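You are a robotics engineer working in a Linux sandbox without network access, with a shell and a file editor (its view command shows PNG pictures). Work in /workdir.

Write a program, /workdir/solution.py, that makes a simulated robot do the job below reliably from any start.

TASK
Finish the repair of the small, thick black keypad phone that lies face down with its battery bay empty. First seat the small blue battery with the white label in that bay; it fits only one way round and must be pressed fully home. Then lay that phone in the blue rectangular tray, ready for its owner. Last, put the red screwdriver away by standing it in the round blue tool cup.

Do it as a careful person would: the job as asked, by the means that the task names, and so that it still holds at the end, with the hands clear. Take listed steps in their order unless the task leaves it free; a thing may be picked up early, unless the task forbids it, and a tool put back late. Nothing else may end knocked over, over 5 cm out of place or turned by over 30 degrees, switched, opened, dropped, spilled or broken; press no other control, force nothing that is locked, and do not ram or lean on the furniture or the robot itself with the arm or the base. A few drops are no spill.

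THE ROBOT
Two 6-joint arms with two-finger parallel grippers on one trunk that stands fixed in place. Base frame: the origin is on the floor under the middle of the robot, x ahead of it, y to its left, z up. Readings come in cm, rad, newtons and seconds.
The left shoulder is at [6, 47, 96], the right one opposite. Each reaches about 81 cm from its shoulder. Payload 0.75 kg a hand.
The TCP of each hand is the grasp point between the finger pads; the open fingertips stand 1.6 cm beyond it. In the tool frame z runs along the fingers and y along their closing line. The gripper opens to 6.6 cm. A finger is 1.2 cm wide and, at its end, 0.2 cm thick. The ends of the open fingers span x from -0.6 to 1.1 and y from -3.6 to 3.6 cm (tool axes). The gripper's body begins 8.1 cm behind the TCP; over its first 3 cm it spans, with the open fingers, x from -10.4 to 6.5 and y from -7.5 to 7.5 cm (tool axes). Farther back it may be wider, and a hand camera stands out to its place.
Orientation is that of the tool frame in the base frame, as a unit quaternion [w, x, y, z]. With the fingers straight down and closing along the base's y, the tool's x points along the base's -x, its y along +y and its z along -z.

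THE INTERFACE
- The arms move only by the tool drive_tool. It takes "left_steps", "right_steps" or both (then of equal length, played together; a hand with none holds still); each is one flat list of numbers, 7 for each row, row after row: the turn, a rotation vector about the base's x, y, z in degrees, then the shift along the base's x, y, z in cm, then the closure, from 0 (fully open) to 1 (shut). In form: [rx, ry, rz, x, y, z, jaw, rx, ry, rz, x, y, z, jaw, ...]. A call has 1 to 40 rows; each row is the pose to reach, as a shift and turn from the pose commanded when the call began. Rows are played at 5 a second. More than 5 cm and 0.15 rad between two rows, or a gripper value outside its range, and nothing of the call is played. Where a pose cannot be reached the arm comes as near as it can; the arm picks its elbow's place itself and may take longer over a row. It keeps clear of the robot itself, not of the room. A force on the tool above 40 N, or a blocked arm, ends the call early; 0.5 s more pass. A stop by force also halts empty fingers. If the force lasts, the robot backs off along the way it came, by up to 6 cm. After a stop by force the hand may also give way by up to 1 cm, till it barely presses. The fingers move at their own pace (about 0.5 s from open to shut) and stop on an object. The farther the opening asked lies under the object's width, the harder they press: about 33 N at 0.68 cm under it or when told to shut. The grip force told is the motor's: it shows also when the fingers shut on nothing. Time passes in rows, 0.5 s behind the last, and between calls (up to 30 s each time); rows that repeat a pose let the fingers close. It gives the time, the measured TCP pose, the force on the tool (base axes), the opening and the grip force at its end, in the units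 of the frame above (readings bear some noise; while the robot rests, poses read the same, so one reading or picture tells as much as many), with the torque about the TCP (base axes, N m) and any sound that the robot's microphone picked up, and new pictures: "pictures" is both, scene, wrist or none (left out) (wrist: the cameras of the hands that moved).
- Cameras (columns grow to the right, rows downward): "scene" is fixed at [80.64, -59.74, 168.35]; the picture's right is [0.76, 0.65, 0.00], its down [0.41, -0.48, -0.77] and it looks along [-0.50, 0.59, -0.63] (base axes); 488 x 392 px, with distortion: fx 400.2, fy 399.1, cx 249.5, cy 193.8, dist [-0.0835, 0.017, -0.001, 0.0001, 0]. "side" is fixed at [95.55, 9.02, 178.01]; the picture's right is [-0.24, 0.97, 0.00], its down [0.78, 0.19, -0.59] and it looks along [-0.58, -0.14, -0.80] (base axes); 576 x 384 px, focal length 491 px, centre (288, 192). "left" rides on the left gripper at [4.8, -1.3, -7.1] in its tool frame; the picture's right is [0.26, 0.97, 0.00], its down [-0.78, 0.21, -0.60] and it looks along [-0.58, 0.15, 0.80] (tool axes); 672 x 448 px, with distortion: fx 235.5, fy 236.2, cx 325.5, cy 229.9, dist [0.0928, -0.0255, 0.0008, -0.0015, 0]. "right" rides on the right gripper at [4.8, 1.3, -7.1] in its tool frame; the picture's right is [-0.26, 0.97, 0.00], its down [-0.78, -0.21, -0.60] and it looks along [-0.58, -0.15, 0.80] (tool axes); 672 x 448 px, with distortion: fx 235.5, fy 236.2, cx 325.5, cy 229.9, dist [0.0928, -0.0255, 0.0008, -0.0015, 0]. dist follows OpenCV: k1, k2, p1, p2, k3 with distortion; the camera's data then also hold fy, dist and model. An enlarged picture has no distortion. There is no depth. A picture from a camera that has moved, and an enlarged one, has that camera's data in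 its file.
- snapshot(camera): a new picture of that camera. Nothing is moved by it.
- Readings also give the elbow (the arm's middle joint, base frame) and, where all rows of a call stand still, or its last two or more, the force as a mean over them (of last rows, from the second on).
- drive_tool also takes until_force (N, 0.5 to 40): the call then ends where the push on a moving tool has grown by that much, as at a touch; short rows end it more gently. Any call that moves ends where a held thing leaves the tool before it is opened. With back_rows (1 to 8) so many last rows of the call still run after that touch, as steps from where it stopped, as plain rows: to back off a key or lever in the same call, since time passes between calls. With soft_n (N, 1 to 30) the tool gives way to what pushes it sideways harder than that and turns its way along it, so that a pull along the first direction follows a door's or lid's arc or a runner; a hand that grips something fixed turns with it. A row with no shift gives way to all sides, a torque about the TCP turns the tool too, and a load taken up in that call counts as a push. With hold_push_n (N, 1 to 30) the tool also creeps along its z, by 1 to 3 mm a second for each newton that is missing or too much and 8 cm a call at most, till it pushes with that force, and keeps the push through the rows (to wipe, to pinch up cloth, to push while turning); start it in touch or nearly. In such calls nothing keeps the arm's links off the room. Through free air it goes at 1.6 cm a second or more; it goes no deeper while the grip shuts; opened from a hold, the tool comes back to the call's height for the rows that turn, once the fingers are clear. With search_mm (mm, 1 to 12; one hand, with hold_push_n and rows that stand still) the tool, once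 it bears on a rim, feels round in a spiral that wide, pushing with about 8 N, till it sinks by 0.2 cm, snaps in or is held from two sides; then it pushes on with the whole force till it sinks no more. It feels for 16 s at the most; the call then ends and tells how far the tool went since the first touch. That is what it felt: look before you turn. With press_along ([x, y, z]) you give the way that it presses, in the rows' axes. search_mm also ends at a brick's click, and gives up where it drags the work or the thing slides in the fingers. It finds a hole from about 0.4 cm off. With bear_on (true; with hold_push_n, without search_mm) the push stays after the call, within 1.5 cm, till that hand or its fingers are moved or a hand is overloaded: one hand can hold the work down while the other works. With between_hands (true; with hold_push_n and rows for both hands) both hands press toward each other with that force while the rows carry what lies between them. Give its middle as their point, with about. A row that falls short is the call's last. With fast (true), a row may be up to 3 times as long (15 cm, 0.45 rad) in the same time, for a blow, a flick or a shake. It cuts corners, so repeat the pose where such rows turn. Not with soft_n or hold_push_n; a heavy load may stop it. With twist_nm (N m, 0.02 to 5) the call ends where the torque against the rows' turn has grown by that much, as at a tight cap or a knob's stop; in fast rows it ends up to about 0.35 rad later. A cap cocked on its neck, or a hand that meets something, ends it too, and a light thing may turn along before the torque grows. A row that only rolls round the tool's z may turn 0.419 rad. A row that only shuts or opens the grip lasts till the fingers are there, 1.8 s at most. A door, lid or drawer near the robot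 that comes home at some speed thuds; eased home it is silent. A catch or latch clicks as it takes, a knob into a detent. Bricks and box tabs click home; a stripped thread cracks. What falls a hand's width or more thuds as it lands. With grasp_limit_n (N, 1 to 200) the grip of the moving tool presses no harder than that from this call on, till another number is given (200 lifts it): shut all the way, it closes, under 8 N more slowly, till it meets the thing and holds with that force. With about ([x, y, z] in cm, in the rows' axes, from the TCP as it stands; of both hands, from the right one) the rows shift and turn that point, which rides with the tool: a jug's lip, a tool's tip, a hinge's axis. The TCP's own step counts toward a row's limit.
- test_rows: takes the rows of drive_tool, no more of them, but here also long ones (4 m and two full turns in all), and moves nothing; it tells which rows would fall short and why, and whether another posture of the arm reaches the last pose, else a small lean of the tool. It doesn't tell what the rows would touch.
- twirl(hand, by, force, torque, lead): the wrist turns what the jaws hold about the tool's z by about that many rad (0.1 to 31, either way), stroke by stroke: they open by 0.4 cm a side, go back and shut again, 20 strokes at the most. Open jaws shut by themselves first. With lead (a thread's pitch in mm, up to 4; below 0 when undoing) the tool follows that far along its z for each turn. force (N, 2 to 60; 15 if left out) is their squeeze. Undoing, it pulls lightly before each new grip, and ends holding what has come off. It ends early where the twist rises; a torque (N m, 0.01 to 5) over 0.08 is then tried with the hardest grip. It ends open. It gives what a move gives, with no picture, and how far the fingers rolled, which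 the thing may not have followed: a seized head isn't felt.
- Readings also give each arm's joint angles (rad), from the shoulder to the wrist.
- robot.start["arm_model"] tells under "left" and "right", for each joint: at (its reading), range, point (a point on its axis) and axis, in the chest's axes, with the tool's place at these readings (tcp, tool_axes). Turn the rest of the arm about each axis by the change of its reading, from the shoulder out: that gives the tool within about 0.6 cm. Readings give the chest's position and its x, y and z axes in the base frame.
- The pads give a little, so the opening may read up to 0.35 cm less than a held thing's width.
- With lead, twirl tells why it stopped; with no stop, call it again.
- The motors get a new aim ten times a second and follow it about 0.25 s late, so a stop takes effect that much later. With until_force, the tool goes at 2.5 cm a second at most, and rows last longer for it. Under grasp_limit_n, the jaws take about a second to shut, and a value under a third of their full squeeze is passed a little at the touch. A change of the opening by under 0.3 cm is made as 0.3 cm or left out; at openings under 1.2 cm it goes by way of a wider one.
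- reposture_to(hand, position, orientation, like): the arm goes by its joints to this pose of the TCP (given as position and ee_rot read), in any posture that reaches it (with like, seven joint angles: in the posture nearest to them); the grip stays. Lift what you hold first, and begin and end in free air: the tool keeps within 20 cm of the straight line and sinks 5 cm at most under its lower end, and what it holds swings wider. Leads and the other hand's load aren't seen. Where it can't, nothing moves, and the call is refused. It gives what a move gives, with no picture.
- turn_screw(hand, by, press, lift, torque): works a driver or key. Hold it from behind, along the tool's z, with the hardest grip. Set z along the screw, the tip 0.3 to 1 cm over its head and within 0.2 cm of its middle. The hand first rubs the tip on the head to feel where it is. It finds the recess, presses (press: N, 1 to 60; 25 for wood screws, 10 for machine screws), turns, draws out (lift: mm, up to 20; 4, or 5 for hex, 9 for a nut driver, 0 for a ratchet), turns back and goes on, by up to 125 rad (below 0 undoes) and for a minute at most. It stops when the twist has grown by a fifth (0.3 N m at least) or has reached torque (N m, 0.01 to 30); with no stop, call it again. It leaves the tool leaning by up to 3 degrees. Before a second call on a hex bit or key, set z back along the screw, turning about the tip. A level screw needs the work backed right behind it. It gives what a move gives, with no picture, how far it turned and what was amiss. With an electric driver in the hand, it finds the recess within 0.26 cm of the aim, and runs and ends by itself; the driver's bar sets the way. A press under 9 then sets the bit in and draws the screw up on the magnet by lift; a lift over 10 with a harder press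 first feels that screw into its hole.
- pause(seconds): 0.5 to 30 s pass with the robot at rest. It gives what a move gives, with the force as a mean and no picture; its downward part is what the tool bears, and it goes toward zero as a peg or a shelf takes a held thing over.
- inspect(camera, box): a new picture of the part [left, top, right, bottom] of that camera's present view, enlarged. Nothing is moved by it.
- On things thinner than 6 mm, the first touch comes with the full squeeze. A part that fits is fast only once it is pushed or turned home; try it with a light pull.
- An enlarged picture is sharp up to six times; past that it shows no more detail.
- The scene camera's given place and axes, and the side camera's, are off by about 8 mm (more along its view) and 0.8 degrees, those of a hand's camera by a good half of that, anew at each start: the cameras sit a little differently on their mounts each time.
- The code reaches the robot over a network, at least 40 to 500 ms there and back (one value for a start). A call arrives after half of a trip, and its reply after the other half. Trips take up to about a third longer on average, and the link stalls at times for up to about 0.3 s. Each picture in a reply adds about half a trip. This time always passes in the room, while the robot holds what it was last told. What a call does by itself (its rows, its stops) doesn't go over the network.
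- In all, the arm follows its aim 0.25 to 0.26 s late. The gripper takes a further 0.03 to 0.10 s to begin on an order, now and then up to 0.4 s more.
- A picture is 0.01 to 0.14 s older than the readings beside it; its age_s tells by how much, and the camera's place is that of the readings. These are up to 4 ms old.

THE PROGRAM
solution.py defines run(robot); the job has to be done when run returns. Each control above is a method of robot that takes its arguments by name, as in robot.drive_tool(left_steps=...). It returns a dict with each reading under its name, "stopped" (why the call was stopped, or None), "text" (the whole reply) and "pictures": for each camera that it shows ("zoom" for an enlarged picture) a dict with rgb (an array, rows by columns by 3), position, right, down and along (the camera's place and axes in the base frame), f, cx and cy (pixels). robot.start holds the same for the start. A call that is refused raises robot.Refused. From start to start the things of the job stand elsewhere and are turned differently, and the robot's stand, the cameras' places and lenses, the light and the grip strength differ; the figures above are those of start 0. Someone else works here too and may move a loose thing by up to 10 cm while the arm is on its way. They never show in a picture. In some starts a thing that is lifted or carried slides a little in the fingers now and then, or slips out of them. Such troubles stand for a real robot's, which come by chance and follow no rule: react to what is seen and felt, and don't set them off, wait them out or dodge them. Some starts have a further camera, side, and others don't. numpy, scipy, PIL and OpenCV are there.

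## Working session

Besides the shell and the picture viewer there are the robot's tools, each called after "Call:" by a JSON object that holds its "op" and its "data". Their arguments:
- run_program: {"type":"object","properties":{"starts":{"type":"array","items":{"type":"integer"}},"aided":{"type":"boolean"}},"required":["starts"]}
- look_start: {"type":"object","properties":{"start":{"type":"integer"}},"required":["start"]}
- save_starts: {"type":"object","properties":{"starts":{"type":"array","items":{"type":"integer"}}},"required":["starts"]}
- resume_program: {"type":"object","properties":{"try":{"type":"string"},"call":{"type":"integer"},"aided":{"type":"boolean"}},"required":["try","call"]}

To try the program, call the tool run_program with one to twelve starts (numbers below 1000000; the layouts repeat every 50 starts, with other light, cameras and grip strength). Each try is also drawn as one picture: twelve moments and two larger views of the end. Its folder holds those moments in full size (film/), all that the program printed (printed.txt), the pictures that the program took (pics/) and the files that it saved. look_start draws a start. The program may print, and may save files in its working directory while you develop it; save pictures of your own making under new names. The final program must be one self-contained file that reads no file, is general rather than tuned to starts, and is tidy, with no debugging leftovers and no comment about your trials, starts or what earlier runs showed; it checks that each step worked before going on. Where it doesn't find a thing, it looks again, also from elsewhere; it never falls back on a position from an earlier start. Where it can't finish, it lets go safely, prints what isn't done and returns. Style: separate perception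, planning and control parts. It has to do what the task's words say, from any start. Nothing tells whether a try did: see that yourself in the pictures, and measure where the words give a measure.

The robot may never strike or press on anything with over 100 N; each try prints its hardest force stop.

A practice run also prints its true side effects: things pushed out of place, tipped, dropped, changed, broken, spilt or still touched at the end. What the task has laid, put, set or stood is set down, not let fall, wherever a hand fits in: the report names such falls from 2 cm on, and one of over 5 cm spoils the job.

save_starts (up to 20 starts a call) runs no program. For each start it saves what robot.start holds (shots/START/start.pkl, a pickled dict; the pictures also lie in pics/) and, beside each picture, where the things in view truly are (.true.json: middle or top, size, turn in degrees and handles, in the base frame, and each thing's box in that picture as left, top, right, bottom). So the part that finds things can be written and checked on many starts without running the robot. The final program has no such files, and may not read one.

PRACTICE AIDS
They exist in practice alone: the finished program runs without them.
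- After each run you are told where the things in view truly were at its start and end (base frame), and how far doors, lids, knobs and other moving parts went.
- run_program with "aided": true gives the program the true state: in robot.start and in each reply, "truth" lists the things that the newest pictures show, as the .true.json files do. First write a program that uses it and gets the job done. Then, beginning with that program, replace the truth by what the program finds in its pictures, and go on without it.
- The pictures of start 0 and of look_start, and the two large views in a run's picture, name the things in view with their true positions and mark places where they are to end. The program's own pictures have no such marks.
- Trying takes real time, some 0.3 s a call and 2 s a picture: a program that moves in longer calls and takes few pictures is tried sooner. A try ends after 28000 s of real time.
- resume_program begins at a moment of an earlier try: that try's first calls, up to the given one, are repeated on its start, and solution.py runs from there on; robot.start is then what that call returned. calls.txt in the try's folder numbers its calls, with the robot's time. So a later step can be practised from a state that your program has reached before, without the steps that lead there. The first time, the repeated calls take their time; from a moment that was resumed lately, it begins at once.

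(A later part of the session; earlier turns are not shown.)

Call:
{"op": "run_program", "data": {"starts": [1072,1073,1074,1075,1076,1077,1078,1079,1080,1081,1082,1083]}}

```text
start 1072: the program ran to its end; ended at 445 s after 219 calls; force stops 0; side effects: none; picture: runs/064_start1072/film.png
truly, at the start (base frame, cm): keypad phone middle [45.1, -8.4, 90.7], turned 158.0 degrees; blue parts tray middle [37.1, 17.4, 91.7], turned -43.0 degrees; red screwdriver middle [46.2, 3.6, 90.5], turned 62.0 degrees; blue tool cup middle [64.2, 3.6, 94.3], turned 2.0 degrees; swivel cap middle [51.3, 0.9, 90.6], turned to -0.0 degrees (shut 0.0, open 360.0); blue battery middle [49.0, -23.0, 90.3], turned -90.0 degrees
truly, at the end (base frame, cm): keypad phone middle [37.0, 17.5, 91.1], turned 137.0 degrees; blue parts tray middle [37.1, 17.4, 91.7], turned -42.0 degrees; red screwdriver middle [62.1, 2.7, 95.9], turned 119.0 degrees; blue tool cup middle [64.2, 3.6, 94.3], turned 2.0 degrees; blue battery middle [38.0, 18.6, 91.5], turned 137.0 degrees; silver middle frame middle [59.6, 26.2, 90.3], turned -2.0 degrees
truly, parts that move: swivel cap turns from 0 (shut) to 360 (open) degrees: -0 at the start, -0 to -0 on the way, -0 at the end; swivel cap turns from 0 (shut) to 360 (open) degrees: -0 at the start, -0 to -0 on the way, -0 at the end; swivel cap turns from 0 (shut) to 360 (open) degrees: 0 at the start, 0 to 0 on the way, 0 at the end; tweezers leg turns from 0 (shut) to 3 (open) degrees: 3 at the start, 3 to 3 on the way, 3 at the end; power button slides from 0 (shut) to 1 (open) mm: -0 at the start, -0 to -0 on the way, -0 at the end; swivel cap turns from 0 (shut) to 360 (open) degrees: -0.3 at the start, -0.3 to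 -0.3 on the way, -0.3 at the end; swivel cap turns from 0 (shut) to 360 (open) degrees: -0.4 at the start, -0.4 to -0.4 on the way, -0.4 at the end; swivel cap turns from 0 (shut) to 360 (open) degrees: -0.4 at the start, -0.4 to -0.4 on the way, -0.4 at the end
Done: the battery is home, the phone lies in the tray and the screwdriver stands in the cup.

start 1073: the program ran to its end; ended at 313 s after 169 calls; force stops 0; side effects: none; picture: runs/064_start1073/film.png
truly, at the start (base frame, cm): keypad phone middle [37.1, 2.4, 90.7], turned 6.0 degrees; blue parts tray middle [33.0, 30.8, 91.7], turned -115.0 degrees; red screwdriver middle [50.1, 11.6, 90.5], turned -74.0 degrees; blue tool cup middle [53.9, 20.6, 94.3], turned -84.0 degrees; swivel cap middle [44.6, 10.0, 90.6], turned to -0.0 degrees (shut 0.0, open 360.0); silver middle frame middle [54.6, 36.2, 90.3], turned -2.0 degrees; torch box lid middle [67.6, -41.6, 95.3], turned to -0.0 degrees (shut 0.0, open 105.0); old screen middle [61.1, -31.5, 90.1], turned -91.0 degrees; white glue tube middle [62.0, -31.1, 91.4], turned -78.0 degrees; head torch middle [67.5, -41.8, 92.3], turned -84.0 degrees; blue battery middle [44.0, -13.0, 90.3], turned -90.0 degrees
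truly, at the end (base frame, cm): keypad phone middle [33.0, 30.9, 91.1], turned -114.0 degrees; blue parts tray middle [33.0, 30.8, 91.7], turned -115.0 degrees; red screwdriver middle [53.7, 20.8, 94.9], turned -165.0 degrees; blue tool cup middle [53.9, 20.6, 94.3], turned -84.0 degrees; blue battery middle [31.6, 31.5, 91.5], turned -114.0 degrees; swivel cap middle [51.8, 17.7, 99.4], turned to 1.3 degrees (shut 0.0, open 360.0); silver middle frame middle [54.6, 36.2, 90.3], turned -2.0 degrees; old screen middle [61.1, -31.5, 90.1], turned -91.0 degrees; white glue tube middle [62.0, -31.1, 91.4], turned -78.0 degrees
truly, parts that move: swivel cap turns from 0 (shut) to 360 (open) degrees: -0 at the start, -0 to 1.3 on the way, 1.3 at the end; torch box lid turns from 0 (shut) to 105 (open) degrees: -0 at the start, -0 to -0 on the way, -0 at the end; power button slides from 0 (shut) to 1 (open) mm: -0 at the start, -0 to -0 on the way, -0 at the end; swivel cap turns from 0 (shut) to 360 (open) degrees: -0 at the start, -0 to -0 on the way, -0 at the end; swivel cap turns from 0 (shut) to 360 (open) degrees: 0 at the start, 0 to 0 on the way, 0 at the end; tweezers leg turns from 0 (shut) to 3 (open) degrees: 3 at the start, 3 to 3 on the way, 3 at the end; swivel cap turns from 0 (shut) to 360 (open) degrees: -0 at the start, -0 to -0 on the way, -0 at the end; swivel cap turns from 0 (shut) to 360 (open) degrees: 1.5 at the start, 1.5 to 1.5 on the way, 1.5 at the end
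setback: the screwdriver cannot be seen from near
Done: the battery is home, the phone lies in the tray and the screwdriver stands in the cup.

start 1074: the program ran to its end; ended at 260 s after 156 calls; force stops 0; side effects: none; picture: runs/064_start1074/film.png
truly, at the start (base frame, cm): keypad phone middle [41.6, -7.1, 90.7], turned -172.0 degrees; blue parts tray middle [39.5, 29.0, 91.7], turned -82.0 degrees; red screwdriver middle [31.8, 2.9, 90.5], turned 49.0 degrees; blue tool cup middle [52.6, 10.0, 94.3], turned -178.0 degrees; swivel cap middle [36.2, -0.8, 90.6], turned to -0.0 degrees (shut 0.0, open 360.0); blue battery middle [44.0, -18.0, 90.3], turned -90.0 degrees; silver middle frame middle [54.6, 31.2, 90.3], turned -2.0 degrees; phone battery middle [59.2, -7.1, 90.7], turned -36.0 degrees; opened phone middle [59.9, -6.1, 90.8], turned -36.0 degrees; red work mat top [61.3, -17.3, 90.3], turned -90.0 degrees; red peel tab middle [65.7, 27.2, 90.9], turned -161.0 degrees; tweezers leg middle [66.7, 14.1, 90.4], turned to 3.0 degrees (shut 0.0, open 3.0)
truly, at the end (base frame, cm): keypad phone middle [39.4, 29.1, 91.1], turned 98.0 degrees; blue parts tray middle [39.5, 29.1, 91.7], turned -82.0 degrees; red screwdriver middle [52.2, 7.6, 95.9], turned 160.0 degrees; blue tool cup middle [52.6, 10.0, 94.3], turned -178.0 degrees; blue battery middle [40.9, 29.3, 91.5], turned 101.0 degrees; silver middle frame middle [54.6, 31.2, 90.3], turned -2.0 degrees; old screen middle [61.1, -36.5, 90.1], turned -91.0 degrees; white glue tube middle [62.0, -36.2, 91.4], turned -78.0 degrees; plum 6.5 inch screen guard middle [60.0, -26.4, 90.0], turned -77.0 degrees; swivel cap middle [51.5, 6.4, 101.5], turned to 0.6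 degrees (shut 0.0, open 360.0)
truly, parts that move: swivel cap turns from 0 (shut) to 360 (open) degrees: -0 at the start, -0 to 0.6 on the way, 0.6 at the end; tweezers leg turns from 0 (shut) to 3 (open) degrees: 3 at the start, 3 to 3 on the way, 3 at the end; power button slides from 0 (shut) to 1 (open) mm: -0 at the start, -0 to -0 on the way, -0 at the end; left board screw turns from 0 (shut) to 1080 (open) degrees: 0 at the start, 0 to 0 on the way, 0 at the end; swivel cap turns from 0 (shut) to 360 (open) degrees: -0 at the start, -0 to 1.5 on the way, 1.5 at the end; swivel cap turns from 0 (shut) to 360 (open) degrees: 0 at the start, 0 to 0 on the way, 0 at the end; swivel cap turns from 0 (shut) to 360 (open) degrees: 1.3 at the start, 1.3 to 1.3 on the way, 1.3 at the end; swivel cap turns from 0 (shut) to 360 (open) degrees: 0.8 at the start, 0.8 to 0.8 on the way, 0.8 at the end
Done: the battery is home, the phone lies in the tray and the screwdriver stands in the cup.

start 1075: the program ran to its end; ended at 464 s after 309 calls; force stops 0; side effects: none; picture: runs/064_start1075/film.png
truly, at the start (base frame, cm): keypad phone middle [35.5, -10.8, 90.7], turned 107.0 degrees; blue parts tray middle [32.3, 10.0, 91.7], turned 68.0 degrees; red screwdriver middle [44.2, 3.0, 90.5], turned 167.0 degrees; blue tool cup middle [54.2, 3.1, 94.3], turned 161.0 degrees; blue battery middle [44.0, -28.0, 90.3], turned -90.0 degrees; swivel cap middle [45.5, 8.6, 90.6], turned to -0.0 degrees (shut 0.0, open 360.0); phone battery middle [59.2, -17.1, 90.7], turned -36.0 degrees; silver middle frame middle [54.6, 21.2, 90.3], turned -2.0 degrees; opened phone middle [59.9, -16.1, 90.8], turned -36.0 degrees
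truly, at the end (base frame, cm): keypad phone middle [31.9, 10.1, 91.1], turned 68.0 degrees; blue parts tray middle [31.9, 10.1, 91.7], turned 68.0 degrees; red screwdriver middle [56.1, 1.9, 95.8], turned -88.0 degrees; blue tool cup middle [54.2, 3.1, 94.3], turned 161.0 degrees; blue battery middle [33.3, 9.6, 91.5], turned 69.0 degrees; plum 6.5 inch screen guard middle [60.0, -36.4, 90.0], turned -77.0 degrees; silver middle frame middle [54.6, 21.2, 90.3], turned -2.0 degrees; old screen middle [61.0, -46.5, 90.1], turned -91.0 degrees; white glue tube middle [62.0, -46.2, 91.4], turned -78.0 degrees
truly, parts that move: swivel cap turns from 0 (shut) to 360 (open) degrees: -0 at the start, -60 to -0 on the way, -60 at the end; swivel cap turns from 0 (shut) to 360 (open) degrees: -0 at the start, -0 to -0 on the way, -0 at the end; tweezers leg turns from 0 (shut) to 3 (open) degrees: 3 at the start, 3 to 3 on the way, 3 at the end; swivel cap turns from 0 (shut) to 360 (open) degrees: 0 at the start, 0 to 0 on the way, 0 at the end; power button slides from 0 (shut) to 1 (open) mm: -0 at the start, -0 to -0 on the way, -0 at the end; swivel cap turns from 0 (shut) to 360 (open) degrees: -1.1 at the start, -1.1 to -1.1 on the way, -1.1 at the end; swivel cap turns from 0 (shut) to 360 (open) degrees: 0.6 at the start, 0.6 to 0.6 on the way, 0.6 at the end; swivel cap turns from 0 (shut) to 360 (open) degrees: -1 at the start, -1 to -1 on the way, -1 at the end
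setback: the phone has moved
setback: the battery slipped out of the fingers
setback: the phone with its battery slipped out of the fingers
setback: the phone with its battery slipped out of the fingers
setback: the screwdriver slipped out of the fingers
setback: the screwdriver slipped out of the fingers
Done: the battery is home, the phone lies in the tray and the screwdriver stands in the cup.

start 1076: the program ran to its end; ended at 275 s after 171 calls; force stops 0; side effects: none; picture: runs/064_start1076/film.png
truly, at the start (base frame, cm): keypad phone middle [37.6, -8.3, 90.7], turned -49.0 degrees; blue parts tray middle [43.0, 24.2, 91.7], turned -162.0 degrees; red screwdriver middle [40.4, 5.8, 90.5], turned -70.0 degrees; blue tool cup middle [61.1, 7.5, 94.3], turned -90.0 degrees; swivel cap middle [35.0, 3.8, 90.6], turned to -0.0 degrees (shut 0.0, open 360.0); silver middle frame middle [54.6, 31.2, 90.3], turned -2.0 degrees; blue battery middle [44.0, -18.0, 90.3], turned -90.0 degrees; old screen middle [61.1, -36.5, 90.1], turned -91.0 degrees; white glue tube middle [62.0, -36.1, 91.4], turned -78.0 degrees; torch box lid middle [67.6, -46.6, 95.3], turned to -0.0 degrees (shut 0.0, open 105.0); head torch middle [67.5, -46.8, 92.3], turned -84.0 degrees; plum 6.5 inch screen guard middle [60.0, -26.4, 90.0], turned -77.0 degrees; clear torch box middle [67.6, -46.7, 92.3], turned -84.0 degrees
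truly, at the end (base frame, cm): keypad phone middle [43.2, 24.2, 91.1], turned 18.0 degrees; blue parts tray middle [43.1, 24.2, 91.7], turned -162.0 degrees; red screwdriver middle [62.1, 5.6, 95.8], turned 59.0 degrees; blue tool cup middle [61.1, 7.5, 94.3], turned -90.0 degrees; blue battery middle [43.6, 22.7, 91.5], turned 18.0 degrees; silver middle frame middle [54.6, 31.2, 90.3], turned -2.0 degrees; old screen middle [61.1, -36.5, 90.1], turned -91.0 degrees; white glue tube middle [62.0, -36.1, 91.4], turned -78.0 degrees; plum 6.5 inch screen guard middle [60.0, -26.4, 90.0], turned -77.0 degrees
truly, parts that move: swivel cap turns from 0 (shut) to 360 (open) degrees: -0 at the start, -0 to -0 on the way, -0 at the end; torch box lid turns from 0 (shut) to 105 (open) degrees: -0 at the start, -0 to -0 on the way, -0 at the end; power button slides from 0 (shut) to 1 (open) mm: -0 at the start, -0 to -0 on the way, -0 at the end; swivel cap turns from 0 (shut) to 360 (open) degrees: -0 at the start, -0 to -0 on the way, -0 at the end; swivel cap turns from 0 (shut) to 360 (open) degrees: 0 at the start, 0 to 0 on the way, 0 at the end; tweezers leg turns from 0 (shut) to 3 (open) degrees: 3 at the start, 3 to 3 on the way, 3 at the end; left board screw turns from 0 (shut) to 1080 (open) degrees: 0 at the start, 0 to 0 on the way, 0 at the end; right board screw turns from 0 (shut) to 1080 (open) degrees: 0 at the start, 0 to 0 on the way, 0 at the end
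Done: the battery is home, the phone lies in the tray and the screwdriver stands in the cup.

start 1077: the program ran to its end; ended at 297 s after 177 calls; force stops 0; side effects: none; picture: runs/064_start1077/film.png
truly, at the start (base frame, cm): keypad phone middle [40.1, 5.9, 90.7], turned 89.0 degrees; blue parts tray middle [36.8, 24.1, 91.7], turned -17.0 degrees; red screwdriver middle [41.1, 12.1, 90.5], turned 96.0 degrees; blue tool cup middle [57.7, 17.5, 94.3], turned 4.0 degrees; swivel cap middle [46.9, 12.7, 90.6], turned to -0.0 degrees (shut 0.0, open 360.0); silver middle frame middle [59.6, 36.2, 90.3], turned -2.0 degrees; blue battery middle [49.0, -13.0, 90.3], turned -90.0 degrees
truly, at the end (base frame, cm): keypad phone middle [36.8, 24.1, 91.1], turned -17.0 degrees; blue parts tray middle [36.8, 24.1, 91.7], turned -17.0 degrees; red screwdriver middle [59.6, 18.8, 95.9], turned 93.0 degrees; blue tool cup middle [57.7, 17.5, 94.3], turned 4.0 degrees; blue battery middle [36.3, 22.6, 91.5], turned -20.0 degrees; silver middle frame middle [59.6, 36.2, 90.3], turned -2.0 degrees; swivel cap middle [60.6, 20.0, 101.4], turned to 3.9 degrees (shut 0.0, open 360.0)
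truly, parts that move: swivel cap turns from 0 (shut) to 360 (open) degrees: -0 at the start, -0 to 3.9 on the way, 3.9 at the end; swivel cap turns from 0 (shut) to 360 (open) degrees: -0 at the start, -0 to -0 on the way, -0 at the end; tweezers leg turns from 0 (shut) to 3 (open) degrees: 3 at the start, 3 to 3 on the way, 3 at the end; swivel cap turns from 0 (shut) to 360 (open) degrees: 0 at the start, 0 to 0 on the way, 0 at the end; power button slides from 0 (shut) to 1 (open) mm: -0 at the start, -0 to -0 on the way, -0 at the end; swivel cap turns from 0 (shut) to 360 (open) degrees: 3.9 at the start, 3.9 to 3.9 on the way, 3.9 at the end; swivel cap turns from 0 (shut) to 360 (open) degrees: 3.9 at the start, 3.9 to 3.9 on the way, 3.9 at the end; swivel cap turns from 0 (shut) to 360 (open) degrees: 3.9 at the start, 3.9 to 3.9 on the way, 3.9 at the end
Done: the battery is home, the phone lies in the tray and the screwdriver stands in the cup.

start 1078: the program ran to its end; ended at 262 s after 156 calls; force stops 0; side effects: none; picture: runs/064_start1078/film.png
truly, at the start (base frame, cm): keypad phone middle [29.9, -4.5, 90.7], turned -112.0 degrees; blue parts tray middle [45.7, 14.3, 91.7], turned 95.0 degrees; red screwdriver middle [31.1, 9.0, 90.5], turned 25.0 degrees; blue tool cup middle [59.6, 8.1, 94.3], turned 88.0 degrees; swivel cap middle [33.6, 3.8, 90.6], turned to -0.0 degrees (shut 0.0, open 360.0); blue battery middle [44.0, -18.0, 90.3], turned -90.0 degrees; old screen middle [61.1, -36.5, 90.1], turned -91.0 degrees; white glue tube middle [62.0, -36.1, 91.4], turned -78.0 degrees; torch box lid middle [67.6, -46.6, 95.3], turned to -0.0 degrees (shut 0.0, open 105.0); silver middle frame middle [54.6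, 31.2, 90.3], turned -2.0 degrees; head torch middle [67.5, -46.8, 92.3], turned -84.0 degrees; plum 6.5 inch screen guard middle [60.0, -26.4, 90.0], turned -77.0 degrees; clear torch box middle [67.6, -46.7, 92.3], turned -84.0 degrees
truly, at the end (base frame, cm): keypad phone middle [45.7, 14.3, 91.1], turned -86.0 degrees; blue parts tray middle [45.7, 14.3, 91.7], turned 95.0 degrees; red screwdriver middle [60.5, 6.1, 95.8], turned 4.0 degrees; blue tool cup middle [59.6, 8.1, 94.3], turned 88.0 degrees; silver middle frame middle [54.6, 31.2, 90.3], turned -2.0 degrees; blue battery middle [44.1, 14.2, 91.5], turned -86.0 degrees; old screen middle [61.1, -36.5, 90.1], turned -91.0 degrees; white glue tube middle [62.0, -36.1, 91.4], turned -78.0 degrees; power button middle [48.9, 12.0, 91.1], slid to -0.0 (shut 0.0, open 0.1); plum 6.5 inch screen guard middle [60.0, -26.4, 90.0], turned -77.0 degrees
truly, parts that move: swivel cap turns from 0 (shut) to 360 (open) degrees: -0 at the start, -0.8 to -0 on the way, -0.8 at the end; torch box lid turns from 0 (shut) to 105 (open) degrees: -0 at the start, -0 to -0 on the way, -0 at the end; power button slides from 0 (shut) to 1 (open) mm: -0 at the start, -0 to -0 on the way, -0 at the end; left board screw turns from 0 (shut) to 1080 (open) degrees: 0 at the start, 0 to 0 on the way, 0 at the end; swivel cap turns from 0 (shut) to 360 (open) degrees: -0 at the start, -0 to -0 on the way, -0 at the end; swivel cap turns from 0 (shut) to 360 (open) degrees: 0 at the start, 0 to 0 on the way, 0 at the end; tweezers leg turns from 0 (shut) to 3 (open) degrees: 3 at the start, 3 to 3 on the way, 3 at the end; swivel cap turns from 0 (shut) to 360 (open) degrees: 0 at the start, 0 to 0 on the way, 0 at the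 end
Done: the battery is home, the phone lies in the tray and the screwdriver stands in the cup.

start 1079: the program ran to its end; ended at 444 s after 243 calls; force stops 0; side effects: none; picture: runs/064_start1079/film.png
truly, at the start (base frame, cm): keypad phone middle [36.4, 0.3, 90.7], turned -116.0 degrees; blue parts tray middle [43.9, 33.6, 91.7], turned -178.0 degrees; red screwdriver middle [48.7, 20.4, 90.5], turned 135.0 degrees; blue tool cup middle [61.1, 12.5, 94.3], turned -90.0 degrees; swivel cap middle [52.8, 24.5, 90.6], turned to -0.0 degrees (shut 0.0, open 360.0); silver middle frame middle [54.6, 36.2, 90.3], turned -2.0 degrees; torch box lid middle [67.6, -41.6, 95.3], turned to -0.0 degrees (shut 0.0, open 105.0); old screen middle [61.1, -31.5, 90.1], turned -91.0 degrees; white glue tube middle [62.0, -31.1, 91.4], turned -78.0 degrees; blue battery middle [44.0, -13.0, 90.3], turned -90.0 degrees; phone battery middle [59.2, -2.1, 90.7], turned -36.0 degrees; opened phone middle [59.9, -1.1, 90.8], turned -36.0 degrees; head torch middle [67.5, -41.8, 92.3], turned -84.0 degrees; tweezers leg middle [66.7, 19.1, 90.4], turned to 3.0 degrees (shut 0.0, open 3.0)
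truly, at the end (base frame, cm): keypad phone middle [43.8, 33.4, 91.1], turned -178.0 degrees; blue parts tray middle [43.9, 33.6, 91.7], turned -178.0 degrees; red screwdriver middle [63.4, 11.9, 95.9], turned 84.0 degrees; blue tool cup middle [61.1, 12.5, 94.3], turned -90.0 degrees; blue battery middle [43.7, 35.0, 91.5], turned -178.0 degrees; silver middle frame middle [54.6, 36.2, 90.3], turned -2.0 degrees; old screen middle [61.1, -31.5, 90.1], turned -91.0 degrees; white glue tube middle [62.0, -31.1, 91.4], turned -78.0 degrees
truly, parts that move: swivel cap turns from 0 (shut) to 360 (open) degrees: -0 at the start, -0 to -0 on the way, -0 at the end; torch box lid turns from 0 (shut) to 105 (open) degrees: -0 at the start, -0 to -0 on the way, -0 at the end; tweezers leg turns from 0 (shut) to 3 (open) degrees: 3 at the start, 3 to 3 on the way, 3 at the end; swivel cap turns from 0 (shut) to 360 (open) degrees: -0 at the start, -0 to -0 on the way, -0 at the end; swivel cap turns from 0 (shut) to 360 (open) degrees: 0 at the start, 0 to 0 on the way, 0 at the end; left board screw turns from 0 (shut) to 1080 (open) degrees: 0 at the start, 0 to 0 on the way, 0 at the end; right board screw turns from 0 (shut) to 1080 (open) degrees: 0 at the start, 0 to 0 on the way, 0 at the end; power button slides from 0 (shut) to 1 (open) mm: -0 at the start, -0 to -0 on the way, -0 at the end
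setback: the battery slipped out of the fingers
setback: the screwdriver cannot be seen from near
Done: the battery is home, the phone lies in the tray and the screwdriver stands in the cup.

start 1080: the program ran to its end; ended at 370 s after 238 calls; force stops 0; side effects: none; picture: runs/064_start1080/film.png
truly, at the start (base frame, cm): keypad phone middle [34.3, -6.7, 90.7], turned -87.0 degrees; blue parts tray middle [37.9, 24.4, 91.7], turned 78.0 degrees; red screwdriver middle [46.7, 9.6, 90.5], turned 144.0 degrees; blue tool cup middle [61.1, 7.5, 94.3], turned -90.0 degrees; blue battery middle [44.0, -18.0, 90.3], turned -90.0 degrees; swivel cap middle [50.1, 14.2, 90.6], turned to -0.0 degrees (shut 0.0, open 360.0); phone battery middle [59.2, -7.1, 90.7], turned -36.0 degrees; opened phone middle [59.9, -6.1, 90.8], turned -36.0 degrees; red work mat top [61.3, -17.3, 90.3], turned -90.0 degrees; silver middle frame middle [54.6, 31.2, 90.3], turned -2.0 degrees
truly, at the end (base frame, cm): keypad phone middle [37.9, 24.6, 91.1], turned -102.0 degrees; blue parts tray middle [37.9, 24.5, 91.7], turned 78.0 degrees; red screwdriver middle [63.3, 7.0, 95.8], turned 96.0 degrees; blue tool cup middle [61.1, 7.5, 94.3], turned -90.0 degrees; blue battery middle [36.4, 24.9, 91.5], turned -102.0 degrees; silver middle frame middle [54.6, 31.2, 90.3], turned -2.0 degrees; old screen middle [61.1, -36.5, 90.1], turned -91.0 degrees; white glue tube middle [62.0, -36.2, 91.4], turned -78.0 degrees; plum 6.5 inch screen guard middle [60.0, -26.4, 90.0], turned -77.0 degrees
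truly, parts that move: swivel cap turns from 0 (shut) to 360 (open) degrees: -0 at the start, -0 to -0 on the way, -0 at the end; swivel cap turns from 0 (shut) to 360 (open) degrees: -0 at the start, -0 to 0.3 on the way, 0.3 at the end; swivel cap turns from 0 (shut) to 360 (open) degrees: 0 at the start, 0 to 0 on the way, 0 at the end; tweezers leg turns from 0 (shut) to 3 (open) degrees: 3 at the start, 3 to 3 on the way, 3 at the end; power button slides from 0 (shut) to 1 (open) mm: -0 at the start, -0 to -0 on the way, -0 at the end; left board screw turns from 0 (shut) to 1080 (open) degrees: 0 at the start, 0 to 0 on the way, 0 at the end; right board screw turns from 0 (shut) to 1080 (open) degrees: 0 at the start, 0 to 0 on the way, 0 at the end; swivel cap turns from 0 (shut) to 360 (open) degrees: 1 at the start, 1 to 1 on the way, 1 at the end
setback: the battery slipped out of the fingers
Done: the battery is home, the phone lies in the tray and the screwdriver stands in the cup.

start 1081: the program ran to its end; ended at 352 s after 179 calls; force stops 0; side effects: none; picture: runs/064_start1081/film.png
truly, at the start (base frame, cm): keypad phone middle [35.6, -0.1, 90.7], turned 66.0 degrees; blue parts tray middle [42.1, 15.4, 91.7], turned 178.0 degrees; red screwdriver middle [54.2, 7.2, 90.5], turned -83.0 degrees; blue tool cup middle [66.1, 7.5, 94.3], turned -90.0 degrees; blue battery middle [49.0, -18.0, 90.3], turned -90.0 degrees; swivel cap middle [48.4, 6.4, 90.6], turned to -0.0 degrees (shut 0.0, open 360.0)
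truly, at the end (base frame, cm): keypad phone middle [42.2, 15.4, 91.1], turned -1.0 degrees; blue parts tray middle [42.1, 15.4, 91.7], turned 178.0 degrees; red screwdriver middle [65.0, 9.8, 95.9], turned 38.0 degrees; blue tool cup middle [66.1, 7.5, 94.3], turned -90.0 degrees; blue battery middle [42.2, 13.8, 91.5], turned -1.0 degrees; silver middle frame middle [59.6, 31.2, 90.3], turned -2.0 degrees
truly, parts that move: swivel cap turns from 0 (shut) to 360 (open) degrees: -0 at the start, -0 to -0 on the way, -0 at the end; swivel cap turns from 0 (shut) to 360 (open) degrees: -0 at the start, -0 to -0 on the way, -0 at the end; tweezers leg turns from 0 (shut) to 3 (open) degrees: 3 at the start, 3 to 3 on the way, 3 at the end; swivel cap turns from 0 (shut) to 360 (open) degrees: 0 at the start, 0 to 0 on the way, 0 at the end; power button slides from 0 (shut) to 1 (open) mm: -0 at the start, -0 to -0 on the way, -0 at the end; swivel cap turns from 0 (shut) to 360 (open) degrees: -0.4 at the start, -0.4 to -0.4 on the way, -0.4 at the end; swivel cap turns from 0 (shut) to 360 (open) degrees: -0.3 at the start, -0.3 to -0.3 on the way, -0.3 at the end; swivel cap turns from 0 (shut) to 360 (open) degrees: -0.3 at the start, -0.3 to -0.3 on the way, -0.3 at the end
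Done: the battery is home, the phone lies in the tray and the screwdriver stands in the cup.

start 1082: the program ran to its end; ended at 276 s after 156 calls; force stops 0; side effects: none; picture: runs/064_start1082/film.png
truly, at the start (base frame, cm): keypad phone middle [43.0, -4.7, 90.7], turned -41.0 degrees; blue parts tray middle [48.6, 15.5, 91.7], turned -9.0 degrees; red screwdriver middle [39.6, 15.5, 90.5], turned -10.0 degrees; blue tool cup middle [60.3, 11.3, 94.3], turned 100.0 degrees; swivel cap middle [38.6, 9.9, 90.6], turned to -0.0 degrees (shut 0.0, open 360.0); blue battery middle [49.0, -18.0, 90.3], turned -90.0 degrees
truly, at the end (base frame, cm): keypad phone middle [48.6, 15.5, 91.1], turned -9.0 degrees; blue parts tray middle [48.5, 15.5, 91.7], turned -9.0 degrees; red screwdriver middle [61.5, 9.6, 95.8], turned 29.0 degrees; blue tool cup middle [60.3, 11.3, 94.3], turned 100.0 degrees; blue battery middle [48.3, 13.9, 91.5], turned -8.0 degrees; silver middle frame middle [59.6, 31.2, 90.3], turned -2.0 degrees
truly, parts that move: swivel cap turns from 0 (shut) to 360 (open) degrees: -0 at the start, -0 to -0 on the way, -0 at the end; swivel cap turns from 0 (shut) to 360 (open) degrees: -0 at the start, -0 to -0 on the way, -0 at the end; swivel cap turns from 0 (shut) to 360 (open) degrees: 0 at the start, 0 to 0 on the way, 0 at the end; tweezers leg turns from 0 (shut) to 3 (open) degrees: 3 at the start, 3 to 3 on the way, 3 at the end; power button slides from 0 (shut) to 1 (open) mm: -0 at the start, -0 to -0 on the way, -0 at the end; swivel cap turns from 0 (shut) to 360 (open) degrees: 0.2 at the start, 0.2 to 0.2 on the way, 0.2 at the end; swivel cap turns from 0 (shut) to 360 (open) degrees: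 0.2 at the start, 0.2 to 0.2 on the way, 0.2 at the end; swivel cap turns from 0 (shut) to 360 (open) degrees: 0.2 at the start, 0.2 to 0.2 on the way, 0.2 at the end
setback: the phone has moved
Done: the battery is home, the phone lies in the tray and the screwdriver stands in the cup.

start 1083: the program ran to its end; ended at 367 s after 216 calls; force stops 0; side effects: none; picture: runs/064_start1083/film.png
truly, at the start (base frame, cm): keypad phone middle [34.9, -9.6, 90.7], turned -74.0 degrees; blue parts tray middle [32.4, 18.9, 91.7], turned -109.0 degrees; red screwdriver middle [38.8, -0.5, 90.5], turned 73.0 degrees; blue tool cup middle [54.1, 12.7, 94.3], turned -2.0 degrees; blue battery middle [44.0, -23.0, 90.3], turned -90.0 degrees; swivel cap middle [44.3, -2.2, 90.6], turned to -0.0 degrees (shut 0.0, open 360.0); silver middle frame middle [54.6, 26.2, 90.3], turned -2.0 degrees; phone battery middle [59.2, -12.1, 90.7], turned -36.0 degrees; opened phone middle [59.9, -11.1, 90.8], turned -36.0 degrees; red work mat top [61.3, -22.3, 90.3], turned -90.0 degrees
truly, at the end (base frame, cm): keypad phone middle [32.9, 18.7, 91.1], turned -109.0 degrees; blue parts tray middle [32.4, 18.9, 91.7], turned -109.0 degrees; red screwdriver middle [52.3, 11.3, 95.9], turned 169.0 degrees; blue tool cup middle [54.1, 12.7, 94.3], turned -2.0 degrees; blue battery middle [31.4, 19.2, 91.5], turned -109.0 degrees; silver middle frame middle [54.6, 26.2, 90.3], turned -2.0 degrees; swivel cap middle [50.9, 10.5, 101.4], turned to 2.6 degrees (shut 0.0, open 360.0); old screen middle [61.1, -41.5, 90.1], turned -91.0 degrees; plum 6.5 inch screen guard middle [60.0, -31.4, 90.0], turned -77.0 degrees; white glue tube middle [62.0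, -41.1, 91.4], turned -78.0 degrees
truly, parts that move: swivel cap turns from 0 (shut) to 360 (open) degrees: -0 at the start, -0 to 2.6 on the way, 2.6 at the end; swivel cap turns from 0 (shut) to 360 (open) degrees: -0 at the start, -0 to -0 on the way, -0 at the end; swivel cap turns from 0 (shut) to 360 (open) degrees: 0 at the start, 0 to 0 on the way, 0 at the end; tweezers leg turns from 0 (shut) to 3 (open) degrees: 3 at the start, 3 to 3 on the way, 3 at the end; power button slides from 0 (shut) to 1 (open) mm: -0 at the start, -0 to -0 on the way, -0 at the end; left board screw turns from 0 (shut) to 1080 (open) degrees: 0 at the start, 0 to 0 on the way, 0 at the end; swivel cap turns from 0 (shut) to 360 (open) degrees: -0.9 at the start, -0.9 to -0.9 on the way, -0.9 at the end; swivel cap turns from 0 (shut) to 360 (open) degrees: -0.9 at the start, -0.9 to -0.9 on the way, -0.9 at the end
setback: the battery slipped out of the fingers
Done: the battery is home, the phone lies in the tray and the screwdriver stands in the cup.
```

```bash
cd /workdir && md5sum solution.py && wc -l solution.py && ls runs | tail -15
```

```text
cc7443d29e46b29bf95453b5e7b46385  solution.py
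2339 solution.py
063_start695
063_start696
063_start697
064_start1072
064_start1073
064_start1074
064_start1075
064_start1076
064_start1077
064_start1078
064_start1079
064_start1080
064_start1081
064_start1082
064_start1083
```

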